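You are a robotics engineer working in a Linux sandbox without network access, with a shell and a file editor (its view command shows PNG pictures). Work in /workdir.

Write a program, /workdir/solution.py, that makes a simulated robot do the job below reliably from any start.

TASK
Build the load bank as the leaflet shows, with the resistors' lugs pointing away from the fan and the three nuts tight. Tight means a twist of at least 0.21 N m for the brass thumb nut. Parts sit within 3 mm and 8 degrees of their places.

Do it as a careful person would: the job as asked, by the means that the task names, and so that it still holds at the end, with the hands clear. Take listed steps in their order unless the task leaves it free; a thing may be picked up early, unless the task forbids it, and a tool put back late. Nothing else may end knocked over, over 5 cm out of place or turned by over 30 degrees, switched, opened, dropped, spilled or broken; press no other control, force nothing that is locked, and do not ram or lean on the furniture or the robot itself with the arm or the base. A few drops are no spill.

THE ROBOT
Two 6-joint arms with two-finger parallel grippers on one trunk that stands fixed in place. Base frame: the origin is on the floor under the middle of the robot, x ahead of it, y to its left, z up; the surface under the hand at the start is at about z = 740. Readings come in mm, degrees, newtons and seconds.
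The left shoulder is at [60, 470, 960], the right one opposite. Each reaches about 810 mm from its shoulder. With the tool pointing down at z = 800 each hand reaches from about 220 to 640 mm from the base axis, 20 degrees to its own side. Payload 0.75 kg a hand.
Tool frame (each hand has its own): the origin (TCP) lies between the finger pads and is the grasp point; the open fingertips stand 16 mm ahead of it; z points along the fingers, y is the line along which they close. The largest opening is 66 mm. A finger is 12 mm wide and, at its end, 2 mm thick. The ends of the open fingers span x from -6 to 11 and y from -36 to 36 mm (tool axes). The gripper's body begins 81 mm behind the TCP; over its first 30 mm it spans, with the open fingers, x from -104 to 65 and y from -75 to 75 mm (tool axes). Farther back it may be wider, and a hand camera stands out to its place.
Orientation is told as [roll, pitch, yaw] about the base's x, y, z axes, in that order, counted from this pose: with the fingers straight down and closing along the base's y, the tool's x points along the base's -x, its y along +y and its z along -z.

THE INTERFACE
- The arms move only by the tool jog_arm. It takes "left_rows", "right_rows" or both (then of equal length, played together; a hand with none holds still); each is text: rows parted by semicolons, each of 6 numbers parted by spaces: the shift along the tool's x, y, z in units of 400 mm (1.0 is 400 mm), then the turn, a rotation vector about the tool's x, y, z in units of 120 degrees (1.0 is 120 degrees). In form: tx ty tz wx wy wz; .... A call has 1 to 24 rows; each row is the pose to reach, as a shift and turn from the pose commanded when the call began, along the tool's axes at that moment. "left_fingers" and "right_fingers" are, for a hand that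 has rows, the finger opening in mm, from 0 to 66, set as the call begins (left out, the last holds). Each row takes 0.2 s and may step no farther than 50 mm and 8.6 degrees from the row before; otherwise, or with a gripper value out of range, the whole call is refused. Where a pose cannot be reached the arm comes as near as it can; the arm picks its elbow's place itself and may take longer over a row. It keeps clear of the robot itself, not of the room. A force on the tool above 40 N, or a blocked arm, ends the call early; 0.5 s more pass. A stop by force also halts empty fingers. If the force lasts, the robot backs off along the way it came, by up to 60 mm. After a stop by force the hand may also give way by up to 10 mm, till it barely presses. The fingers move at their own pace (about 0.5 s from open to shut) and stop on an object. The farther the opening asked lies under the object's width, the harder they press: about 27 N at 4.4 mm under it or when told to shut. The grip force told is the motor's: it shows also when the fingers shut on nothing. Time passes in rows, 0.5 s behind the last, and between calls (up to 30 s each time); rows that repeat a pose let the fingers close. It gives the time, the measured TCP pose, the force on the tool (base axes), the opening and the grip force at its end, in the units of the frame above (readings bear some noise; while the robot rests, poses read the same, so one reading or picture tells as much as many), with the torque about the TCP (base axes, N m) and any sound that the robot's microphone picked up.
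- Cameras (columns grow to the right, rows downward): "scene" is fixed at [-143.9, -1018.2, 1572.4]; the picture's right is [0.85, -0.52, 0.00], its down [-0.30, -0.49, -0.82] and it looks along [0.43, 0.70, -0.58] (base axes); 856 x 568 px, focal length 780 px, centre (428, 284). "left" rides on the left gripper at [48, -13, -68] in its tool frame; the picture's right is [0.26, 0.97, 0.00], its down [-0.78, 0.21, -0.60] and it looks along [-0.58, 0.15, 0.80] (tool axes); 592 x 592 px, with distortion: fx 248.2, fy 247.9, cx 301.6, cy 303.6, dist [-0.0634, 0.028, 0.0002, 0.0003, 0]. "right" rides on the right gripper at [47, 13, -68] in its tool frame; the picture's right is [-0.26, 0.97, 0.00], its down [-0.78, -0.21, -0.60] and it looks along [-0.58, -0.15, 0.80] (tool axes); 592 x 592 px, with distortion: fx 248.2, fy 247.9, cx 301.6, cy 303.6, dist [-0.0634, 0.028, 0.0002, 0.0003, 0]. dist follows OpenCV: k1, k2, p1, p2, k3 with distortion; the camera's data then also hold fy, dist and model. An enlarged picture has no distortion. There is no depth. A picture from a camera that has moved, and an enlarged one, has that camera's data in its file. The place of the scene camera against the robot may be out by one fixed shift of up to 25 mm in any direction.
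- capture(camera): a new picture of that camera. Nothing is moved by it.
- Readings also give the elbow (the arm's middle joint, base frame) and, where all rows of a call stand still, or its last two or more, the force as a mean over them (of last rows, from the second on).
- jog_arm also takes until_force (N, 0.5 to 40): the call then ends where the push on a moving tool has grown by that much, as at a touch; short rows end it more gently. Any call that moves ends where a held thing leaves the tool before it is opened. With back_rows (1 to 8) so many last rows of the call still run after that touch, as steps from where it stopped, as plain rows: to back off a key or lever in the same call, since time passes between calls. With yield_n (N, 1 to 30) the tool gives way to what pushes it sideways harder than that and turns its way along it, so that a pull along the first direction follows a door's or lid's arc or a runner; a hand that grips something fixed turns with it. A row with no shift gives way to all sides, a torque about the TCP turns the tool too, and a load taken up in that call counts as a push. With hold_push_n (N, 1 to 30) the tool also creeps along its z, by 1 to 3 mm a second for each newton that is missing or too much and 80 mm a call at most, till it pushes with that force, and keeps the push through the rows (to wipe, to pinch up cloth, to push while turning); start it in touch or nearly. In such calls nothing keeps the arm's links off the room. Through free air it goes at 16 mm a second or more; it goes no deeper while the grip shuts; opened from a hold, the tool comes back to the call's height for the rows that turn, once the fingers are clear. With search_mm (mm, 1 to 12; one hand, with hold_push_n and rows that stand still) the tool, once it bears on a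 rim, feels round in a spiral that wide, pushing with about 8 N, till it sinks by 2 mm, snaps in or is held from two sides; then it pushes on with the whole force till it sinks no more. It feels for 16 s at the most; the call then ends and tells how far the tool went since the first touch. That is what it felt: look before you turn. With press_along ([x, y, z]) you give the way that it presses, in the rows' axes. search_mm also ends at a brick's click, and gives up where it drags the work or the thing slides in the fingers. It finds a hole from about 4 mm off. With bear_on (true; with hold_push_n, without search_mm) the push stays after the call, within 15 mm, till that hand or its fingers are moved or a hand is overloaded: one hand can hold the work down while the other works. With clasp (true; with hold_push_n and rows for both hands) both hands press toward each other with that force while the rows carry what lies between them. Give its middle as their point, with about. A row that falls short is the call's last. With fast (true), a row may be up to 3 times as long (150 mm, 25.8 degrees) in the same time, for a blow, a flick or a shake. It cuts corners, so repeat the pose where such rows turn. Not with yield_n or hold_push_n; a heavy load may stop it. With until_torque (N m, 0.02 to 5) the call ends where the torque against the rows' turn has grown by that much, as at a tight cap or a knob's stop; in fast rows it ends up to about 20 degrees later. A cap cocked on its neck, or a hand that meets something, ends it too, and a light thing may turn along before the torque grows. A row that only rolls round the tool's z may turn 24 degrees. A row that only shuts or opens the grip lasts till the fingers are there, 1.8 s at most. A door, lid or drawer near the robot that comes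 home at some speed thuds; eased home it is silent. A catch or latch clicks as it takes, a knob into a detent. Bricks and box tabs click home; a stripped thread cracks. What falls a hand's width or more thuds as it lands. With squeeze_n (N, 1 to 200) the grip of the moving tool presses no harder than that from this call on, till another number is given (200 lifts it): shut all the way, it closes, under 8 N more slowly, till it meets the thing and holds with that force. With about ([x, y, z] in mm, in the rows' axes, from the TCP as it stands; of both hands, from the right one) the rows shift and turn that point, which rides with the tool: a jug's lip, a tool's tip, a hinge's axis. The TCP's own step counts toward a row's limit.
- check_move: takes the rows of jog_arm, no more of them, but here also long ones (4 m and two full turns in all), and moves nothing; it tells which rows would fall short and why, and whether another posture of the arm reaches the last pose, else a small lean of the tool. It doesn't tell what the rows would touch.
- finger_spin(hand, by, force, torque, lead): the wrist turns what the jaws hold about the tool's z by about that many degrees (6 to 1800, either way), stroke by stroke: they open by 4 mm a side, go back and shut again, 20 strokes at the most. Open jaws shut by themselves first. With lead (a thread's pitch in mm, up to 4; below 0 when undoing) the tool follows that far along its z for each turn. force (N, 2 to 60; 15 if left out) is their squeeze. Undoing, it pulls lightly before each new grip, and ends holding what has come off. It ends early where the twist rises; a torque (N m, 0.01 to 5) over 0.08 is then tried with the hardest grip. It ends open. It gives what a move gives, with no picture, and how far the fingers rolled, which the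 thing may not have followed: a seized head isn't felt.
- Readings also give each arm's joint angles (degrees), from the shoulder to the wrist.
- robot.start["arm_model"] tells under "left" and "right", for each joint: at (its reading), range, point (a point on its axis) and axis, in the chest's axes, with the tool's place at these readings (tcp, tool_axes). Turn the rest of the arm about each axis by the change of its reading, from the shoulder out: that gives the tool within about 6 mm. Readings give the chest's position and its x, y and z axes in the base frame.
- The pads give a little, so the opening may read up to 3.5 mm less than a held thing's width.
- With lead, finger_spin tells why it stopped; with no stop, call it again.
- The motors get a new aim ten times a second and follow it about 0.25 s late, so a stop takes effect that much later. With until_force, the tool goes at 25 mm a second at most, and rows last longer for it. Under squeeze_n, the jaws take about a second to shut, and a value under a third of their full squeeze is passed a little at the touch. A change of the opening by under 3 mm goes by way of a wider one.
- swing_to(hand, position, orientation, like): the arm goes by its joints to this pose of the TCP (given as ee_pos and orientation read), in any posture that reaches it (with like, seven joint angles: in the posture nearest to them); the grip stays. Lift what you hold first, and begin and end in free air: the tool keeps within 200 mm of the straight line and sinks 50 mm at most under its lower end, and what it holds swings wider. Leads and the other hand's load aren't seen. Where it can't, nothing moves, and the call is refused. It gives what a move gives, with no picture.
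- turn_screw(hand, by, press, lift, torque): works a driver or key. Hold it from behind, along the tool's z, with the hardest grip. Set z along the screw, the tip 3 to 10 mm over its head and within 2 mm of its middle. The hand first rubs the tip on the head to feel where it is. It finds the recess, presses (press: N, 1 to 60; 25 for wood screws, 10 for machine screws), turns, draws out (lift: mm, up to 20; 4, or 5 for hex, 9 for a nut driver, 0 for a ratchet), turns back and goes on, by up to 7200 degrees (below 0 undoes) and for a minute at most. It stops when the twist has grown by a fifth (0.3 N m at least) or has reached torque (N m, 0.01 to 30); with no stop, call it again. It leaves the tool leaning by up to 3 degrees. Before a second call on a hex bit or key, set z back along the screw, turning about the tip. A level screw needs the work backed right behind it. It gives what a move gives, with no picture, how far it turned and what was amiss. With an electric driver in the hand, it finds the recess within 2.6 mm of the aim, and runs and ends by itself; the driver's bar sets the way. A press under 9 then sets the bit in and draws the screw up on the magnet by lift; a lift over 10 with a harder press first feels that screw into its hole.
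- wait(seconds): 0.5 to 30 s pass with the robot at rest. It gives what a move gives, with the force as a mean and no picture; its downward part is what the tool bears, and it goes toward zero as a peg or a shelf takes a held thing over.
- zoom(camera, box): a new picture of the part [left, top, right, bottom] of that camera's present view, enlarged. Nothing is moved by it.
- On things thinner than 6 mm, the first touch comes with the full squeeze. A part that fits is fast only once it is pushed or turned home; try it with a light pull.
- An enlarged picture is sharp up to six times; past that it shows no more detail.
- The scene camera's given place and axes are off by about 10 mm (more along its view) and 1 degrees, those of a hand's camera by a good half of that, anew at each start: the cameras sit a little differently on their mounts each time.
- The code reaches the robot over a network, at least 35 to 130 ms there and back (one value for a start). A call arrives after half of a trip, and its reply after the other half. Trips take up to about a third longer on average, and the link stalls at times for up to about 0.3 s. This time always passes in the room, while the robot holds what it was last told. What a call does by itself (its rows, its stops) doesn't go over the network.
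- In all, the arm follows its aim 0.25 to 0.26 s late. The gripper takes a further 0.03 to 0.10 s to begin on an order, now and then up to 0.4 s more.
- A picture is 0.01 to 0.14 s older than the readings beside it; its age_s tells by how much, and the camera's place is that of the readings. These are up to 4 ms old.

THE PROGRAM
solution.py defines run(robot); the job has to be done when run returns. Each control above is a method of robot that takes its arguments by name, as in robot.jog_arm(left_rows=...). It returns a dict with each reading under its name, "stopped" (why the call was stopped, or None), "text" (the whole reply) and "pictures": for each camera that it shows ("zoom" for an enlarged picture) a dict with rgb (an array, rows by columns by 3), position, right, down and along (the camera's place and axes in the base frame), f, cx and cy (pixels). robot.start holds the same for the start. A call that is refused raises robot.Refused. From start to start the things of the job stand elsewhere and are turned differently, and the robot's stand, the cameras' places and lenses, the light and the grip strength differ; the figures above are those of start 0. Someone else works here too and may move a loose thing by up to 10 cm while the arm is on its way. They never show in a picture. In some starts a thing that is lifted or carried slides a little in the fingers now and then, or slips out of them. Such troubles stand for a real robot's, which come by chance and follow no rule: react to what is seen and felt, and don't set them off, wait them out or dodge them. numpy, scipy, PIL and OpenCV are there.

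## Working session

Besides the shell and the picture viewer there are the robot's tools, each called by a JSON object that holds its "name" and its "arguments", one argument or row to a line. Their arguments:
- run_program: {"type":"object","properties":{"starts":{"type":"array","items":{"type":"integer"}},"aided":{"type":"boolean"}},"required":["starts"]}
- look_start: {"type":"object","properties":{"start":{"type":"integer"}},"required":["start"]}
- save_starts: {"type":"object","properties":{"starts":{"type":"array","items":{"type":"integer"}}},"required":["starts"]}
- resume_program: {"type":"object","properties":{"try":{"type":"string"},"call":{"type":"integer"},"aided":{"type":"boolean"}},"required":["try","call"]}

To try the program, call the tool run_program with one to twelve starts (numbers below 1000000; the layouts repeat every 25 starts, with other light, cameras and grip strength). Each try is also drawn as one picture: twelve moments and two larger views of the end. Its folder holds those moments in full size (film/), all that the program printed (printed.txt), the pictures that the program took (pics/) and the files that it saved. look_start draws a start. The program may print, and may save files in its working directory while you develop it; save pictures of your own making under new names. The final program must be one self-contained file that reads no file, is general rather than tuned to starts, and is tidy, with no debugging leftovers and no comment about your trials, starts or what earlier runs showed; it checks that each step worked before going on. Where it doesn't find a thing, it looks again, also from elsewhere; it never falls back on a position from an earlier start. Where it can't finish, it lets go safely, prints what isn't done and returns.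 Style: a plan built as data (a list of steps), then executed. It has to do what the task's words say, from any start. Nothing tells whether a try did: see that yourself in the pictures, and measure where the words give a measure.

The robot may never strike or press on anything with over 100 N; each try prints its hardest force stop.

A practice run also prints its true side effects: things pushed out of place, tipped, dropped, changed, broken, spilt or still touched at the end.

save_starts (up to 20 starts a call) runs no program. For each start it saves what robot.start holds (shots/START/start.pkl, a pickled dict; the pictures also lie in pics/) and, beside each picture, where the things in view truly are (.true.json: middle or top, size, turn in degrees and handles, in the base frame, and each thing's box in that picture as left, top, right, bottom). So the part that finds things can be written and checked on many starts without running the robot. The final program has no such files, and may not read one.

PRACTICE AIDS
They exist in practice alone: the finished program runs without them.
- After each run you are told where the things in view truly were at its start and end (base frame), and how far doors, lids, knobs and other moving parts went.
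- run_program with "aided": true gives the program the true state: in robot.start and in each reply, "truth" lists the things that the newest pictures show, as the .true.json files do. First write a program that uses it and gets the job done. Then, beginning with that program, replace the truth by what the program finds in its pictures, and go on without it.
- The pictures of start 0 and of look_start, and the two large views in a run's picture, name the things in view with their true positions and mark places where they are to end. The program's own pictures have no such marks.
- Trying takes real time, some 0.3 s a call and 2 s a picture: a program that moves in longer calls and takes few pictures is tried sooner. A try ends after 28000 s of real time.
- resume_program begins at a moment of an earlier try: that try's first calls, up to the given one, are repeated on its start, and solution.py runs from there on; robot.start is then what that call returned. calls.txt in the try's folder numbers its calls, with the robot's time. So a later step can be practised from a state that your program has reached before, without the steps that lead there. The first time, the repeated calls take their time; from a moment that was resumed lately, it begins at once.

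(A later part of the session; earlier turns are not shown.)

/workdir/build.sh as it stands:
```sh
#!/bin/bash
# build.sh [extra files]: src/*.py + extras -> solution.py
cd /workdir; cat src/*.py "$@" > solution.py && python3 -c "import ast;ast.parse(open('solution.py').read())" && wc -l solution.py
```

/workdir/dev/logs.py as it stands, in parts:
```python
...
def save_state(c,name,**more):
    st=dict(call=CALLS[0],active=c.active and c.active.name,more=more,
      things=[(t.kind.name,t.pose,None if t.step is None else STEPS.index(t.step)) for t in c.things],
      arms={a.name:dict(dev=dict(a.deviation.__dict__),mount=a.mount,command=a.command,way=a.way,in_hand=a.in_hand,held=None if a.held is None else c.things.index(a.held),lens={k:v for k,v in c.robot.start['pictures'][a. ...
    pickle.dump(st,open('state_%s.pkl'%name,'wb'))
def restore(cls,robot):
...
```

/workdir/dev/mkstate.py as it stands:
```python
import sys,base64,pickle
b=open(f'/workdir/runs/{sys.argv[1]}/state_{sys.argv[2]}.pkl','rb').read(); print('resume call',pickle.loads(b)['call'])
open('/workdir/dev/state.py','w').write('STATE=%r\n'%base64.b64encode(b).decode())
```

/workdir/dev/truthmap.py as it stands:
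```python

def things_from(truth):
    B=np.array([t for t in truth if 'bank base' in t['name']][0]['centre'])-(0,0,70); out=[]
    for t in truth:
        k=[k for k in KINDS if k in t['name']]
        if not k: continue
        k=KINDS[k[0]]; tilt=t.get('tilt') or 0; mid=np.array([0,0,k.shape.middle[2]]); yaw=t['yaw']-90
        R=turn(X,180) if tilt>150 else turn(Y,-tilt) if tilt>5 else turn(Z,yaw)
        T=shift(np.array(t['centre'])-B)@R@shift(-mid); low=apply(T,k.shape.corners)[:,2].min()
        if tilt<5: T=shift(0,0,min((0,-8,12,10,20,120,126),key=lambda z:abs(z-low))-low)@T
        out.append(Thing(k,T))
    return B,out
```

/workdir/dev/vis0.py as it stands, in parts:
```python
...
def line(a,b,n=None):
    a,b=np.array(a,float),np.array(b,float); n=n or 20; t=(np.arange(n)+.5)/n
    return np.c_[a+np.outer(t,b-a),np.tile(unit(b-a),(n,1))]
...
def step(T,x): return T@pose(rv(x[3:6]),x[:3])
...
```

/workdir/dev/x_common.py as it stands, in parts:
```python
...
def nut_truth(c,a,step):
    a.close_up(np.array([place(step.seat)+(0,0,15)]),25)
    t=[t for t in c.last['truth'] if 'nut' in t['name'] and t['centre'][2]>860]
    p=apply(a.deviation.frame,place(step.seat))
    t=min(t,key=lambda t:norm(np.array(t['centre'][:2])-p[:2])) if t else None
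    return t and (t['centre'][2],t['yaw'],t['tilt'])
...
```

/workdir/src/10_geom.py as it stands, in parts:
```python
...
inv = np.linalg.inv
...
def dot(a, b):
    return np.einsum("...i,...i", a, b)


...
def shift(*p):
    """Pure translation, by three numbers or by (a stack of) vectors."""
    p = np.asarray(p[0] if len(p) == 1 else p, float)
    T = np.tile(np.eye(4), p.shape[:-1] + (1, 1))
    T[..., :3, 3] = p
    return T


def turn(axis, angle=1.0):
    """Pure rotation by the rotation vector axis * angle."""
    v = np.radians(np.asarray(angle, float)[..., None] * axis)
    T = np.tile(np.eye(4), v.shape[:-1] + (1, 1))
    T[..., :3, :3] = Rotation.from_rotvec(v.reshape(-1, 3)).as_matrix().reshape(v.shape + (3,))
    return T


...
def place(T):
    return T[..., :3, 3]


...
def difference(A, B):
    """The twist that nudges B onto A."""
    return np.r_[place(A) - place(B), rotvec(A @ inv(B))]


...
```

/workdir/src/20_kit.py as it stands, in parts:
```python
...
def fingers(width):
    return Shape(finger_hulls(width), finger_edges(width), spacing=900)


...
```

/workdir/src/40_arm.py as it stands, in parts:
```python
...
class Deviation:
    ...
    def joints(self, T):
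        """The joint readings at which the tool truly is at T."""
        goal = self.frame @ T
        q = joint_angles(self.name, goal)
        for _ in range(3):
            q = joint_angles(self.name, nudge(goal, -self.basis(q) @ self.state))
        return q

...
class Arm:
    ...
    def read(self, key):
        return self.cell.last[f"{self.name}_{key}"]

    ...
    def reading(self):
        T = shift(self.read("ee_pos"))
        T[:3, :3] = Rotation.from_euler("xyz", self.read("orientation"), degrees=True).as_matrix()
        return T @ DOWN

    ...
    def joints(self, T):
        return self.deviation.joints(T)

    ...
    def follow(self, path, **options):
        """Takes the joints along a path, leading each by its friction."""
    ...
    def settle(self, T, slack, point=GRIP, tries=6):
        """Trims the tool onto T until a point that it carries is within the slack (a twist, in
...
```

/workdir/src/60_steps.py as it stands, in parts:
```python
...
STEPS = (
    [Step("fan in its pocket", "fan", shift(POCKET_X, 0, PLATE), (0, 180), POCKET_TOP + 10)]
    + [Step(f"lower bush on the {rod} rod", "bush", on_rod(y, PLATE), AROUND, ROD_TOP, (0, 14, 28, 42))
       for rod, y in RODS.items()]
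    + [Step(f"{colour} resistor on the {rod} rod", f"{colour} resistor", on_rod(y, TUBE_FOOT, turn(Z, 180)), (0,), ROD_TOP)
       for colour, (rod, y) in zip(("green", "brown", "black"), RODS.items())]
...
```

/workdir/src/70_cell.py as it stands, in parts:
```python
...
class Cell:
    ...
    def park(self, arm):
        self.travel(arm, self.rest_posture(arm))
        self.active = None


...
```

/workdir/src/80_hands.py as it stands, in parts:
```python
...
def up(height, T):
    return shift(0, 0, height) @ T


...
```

{"name": "resume_program", "arguments": {
  "try": "011_start5",
  "call": 404,
  "aided": true
}}

```text
start 5: the program ran to its end; ended at 890 s after 224 calls; force stops 1, the hardest at 40 N; side effects: none; picture: runs/013_start5/film.png
truly, at the start (base frame, mm): ceramic bush middle [494.0, 26.0, 756.0], turned 157.0 degrees; ceramic bush middle [345.0, -320.0, 758.0], turned 180.0 degrees; green resistor middle [407.0, 241.0, 793.0], turned 157.0 degrees; ceramic bush middle [319.0, 138.0, 756.0], turned 65.0 degrees; ceramic bush middle [345.0, -380.0, 758.0], turned 180.0 degrees; brown resistor middle [308.0, -260.0, 793.0], turned -115.0 degrees; ceramic bush middle [350.0, 197.0, 756.0], turned -105.0 degrees; ceramic bush middle [345.0, -440.0, 758.0], turned 180.0 degrees; black resistor middle [607.0, 46.0, 793.0], turned 94.0 degrees; red tie bar middle [545.0, 110.0, 763.0], turned -90.0 degrees; cooling fan middle [501.0, -293.0, 778.0], turned -138.0 degrees; brass thumb nut middle [277.0, 54.0, 755.0], turned -167.0 degrees; brass thumb nut middle [601.0, -230.0, 755.0], turned -125.0 degrees; brass thumb nut middle [499.0, -435.0, 755.0], turned -9.0 degrees; load bank kit board middle [445.0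, -140.0, 750.0], turned -90.0 degrees; load bank base middle [470.0, -140.0, 818.0], turned -90.0 degrees
truly, at the end (base frame, mm): ceramic bush middle [457.0, -75.0, 766.0], turned 144.0 degrees; ceramic bush middle [457.0, -75.0, 859.0], turned -171.0 degrees; green resistor middle [450.0, -76.0, 813.0], turned -81.0 degrees; ceramic bush middle [468.0, -140.0, 766.0], turned -5.0 degrees; ceramic bush middle [468.0, -140.0, 859.0], turned -171.0 degrees; brown resistor middle [461.0, -141.0, 813.0], turned -80.0 degrees; ceramic bush middle [479.0, -204.0, 766.0], turned -5.0 degrees; ceramic bush middle [479.0, -204.0, 859.0], turned -170.0 degrees; black resistor middle [472.0, -205.0, 813.0], turned -81.0 degrees; red tie bar middle [469.0, -138.0, 871.0], turned -81.0 degrees; cooling fan middle [534.0, -129.0, 788.0], turned -81.0 degrees; brass thumb nut middle [479.0, -203.0, 881.0], turned 69.0 degrees; brass thumb nut middle [601.0, -230.0, 755.0], turned -125.0 degrees; brass thumb nut middle [499.0, -435.0, 755.0], turned -9.0 degrees
[-1.03 -0.24  1.5   0.05  0.56  0.86] [-24.65 -65.41 145.79]
sunk 6.095025477168178 [-24.07 -64.79 139.67]
[-0.02 -0.01 -0.02 -0.02 -0.04  0.03]
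sunk 0.39169364172721544 [-24.42 -64.85 139.27]
[ 0.01 -0.01  0.   -0.01  0.1   0.01]
0 0.11 0.02 0.01 0.00 [-10.  -4. -10.] [-0.2  0.3 -1.1] (887.0, -19.0, 0)
1 0.15 0.08 0.12 0.07 0.05 -0.02 0.10 0.03 0.03 [-7. -3.  1.] [0.2 0.4 1.1] (886.0, 53.0, 0)
2 0.08 0.08 0.09 0.12 0.07 0.00 0.02 0.05 0.02 [-0. -0.  8.] [-0.4 -0.2  1. ] (885.0, 123.0, 0)
3 0.11 0.10 0.11 0.05 0.06 -0.01 -0.01 0.01 0.03 [14. 11.  3.] [0.2 0.7 0.7] (885.0, -164.0, 0)
4 0.07 0.14 0.11 0.08 0.13 0.03 0.01 0.04 0.02 [-9. -7.  2.] [-0.3 -0.2  0.6] (884.0, -93.0, 0)
5 0.05 0.10 0.08 0.11 0.03 0.04 0.01 0.01 0.09 [13. 11.  4.] [0.  0.6 0.4] (883.0, -21.0, 0)
6 0.07 0.09 0.10 0.08 0.06 0.08 0.05 0.01 0.03 [-7. -6.  1.] [ 0.  -0.3  0. ] (882.0, 51.0, 0)
7 0.09 0.11 0.09 0.10 0.11 -0.01 0.03 0.13 0.10 [-13.  -8.  -0.] [-0.4  0.2  0.1] (881.0, 122.0, 0)
8 0.16 0.30 [108 w18.6 68.0] 0.14 0.16 0.19 0.22 0.27 [78 w7.9 66.0] 0.32 0.17 -0.00 0.10 0.01 [48 w0.0 72.0] 0.05 0.15 0.18 0.14 0.14 [18 w0.0 73.0] 0.08 0.09 0.10 0.03 -0.03 [-12 w0.0 73.0] -0.04 0.01 0.02 0.09 0.08 [-42 w0.0 72.0] -0.00 -0.03 -0.04 -0.02 [-22. -26.  -2.] [  6.2 -15.7   3.9] (881.0, 69.0, 0)
centred
9 0.01 [174 w0.0 69.0] 0.05 0.08 -0.00 0.04 0.07 [144 w0.0 69.0] 0.04 0.08 0.05 0.10 0.03 [114 w0.0 69.0] 0.02 0.08 0.09 0.07 0.08 [84 w0.0 69.0] 0.07 0.05 -0.04 0.06 0.08 [54 w0.0 69.0] 0.08 [4. 3. 1.] [-0.4  1.4 -0.1] (881.0, 69.0, 0)
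None -0.04574706325997726 [33.68 24.31 86.26  2.56 67.29 41.44]
[-0.   0.2  0.1  0.  -0.  -0.1] 883.8
```

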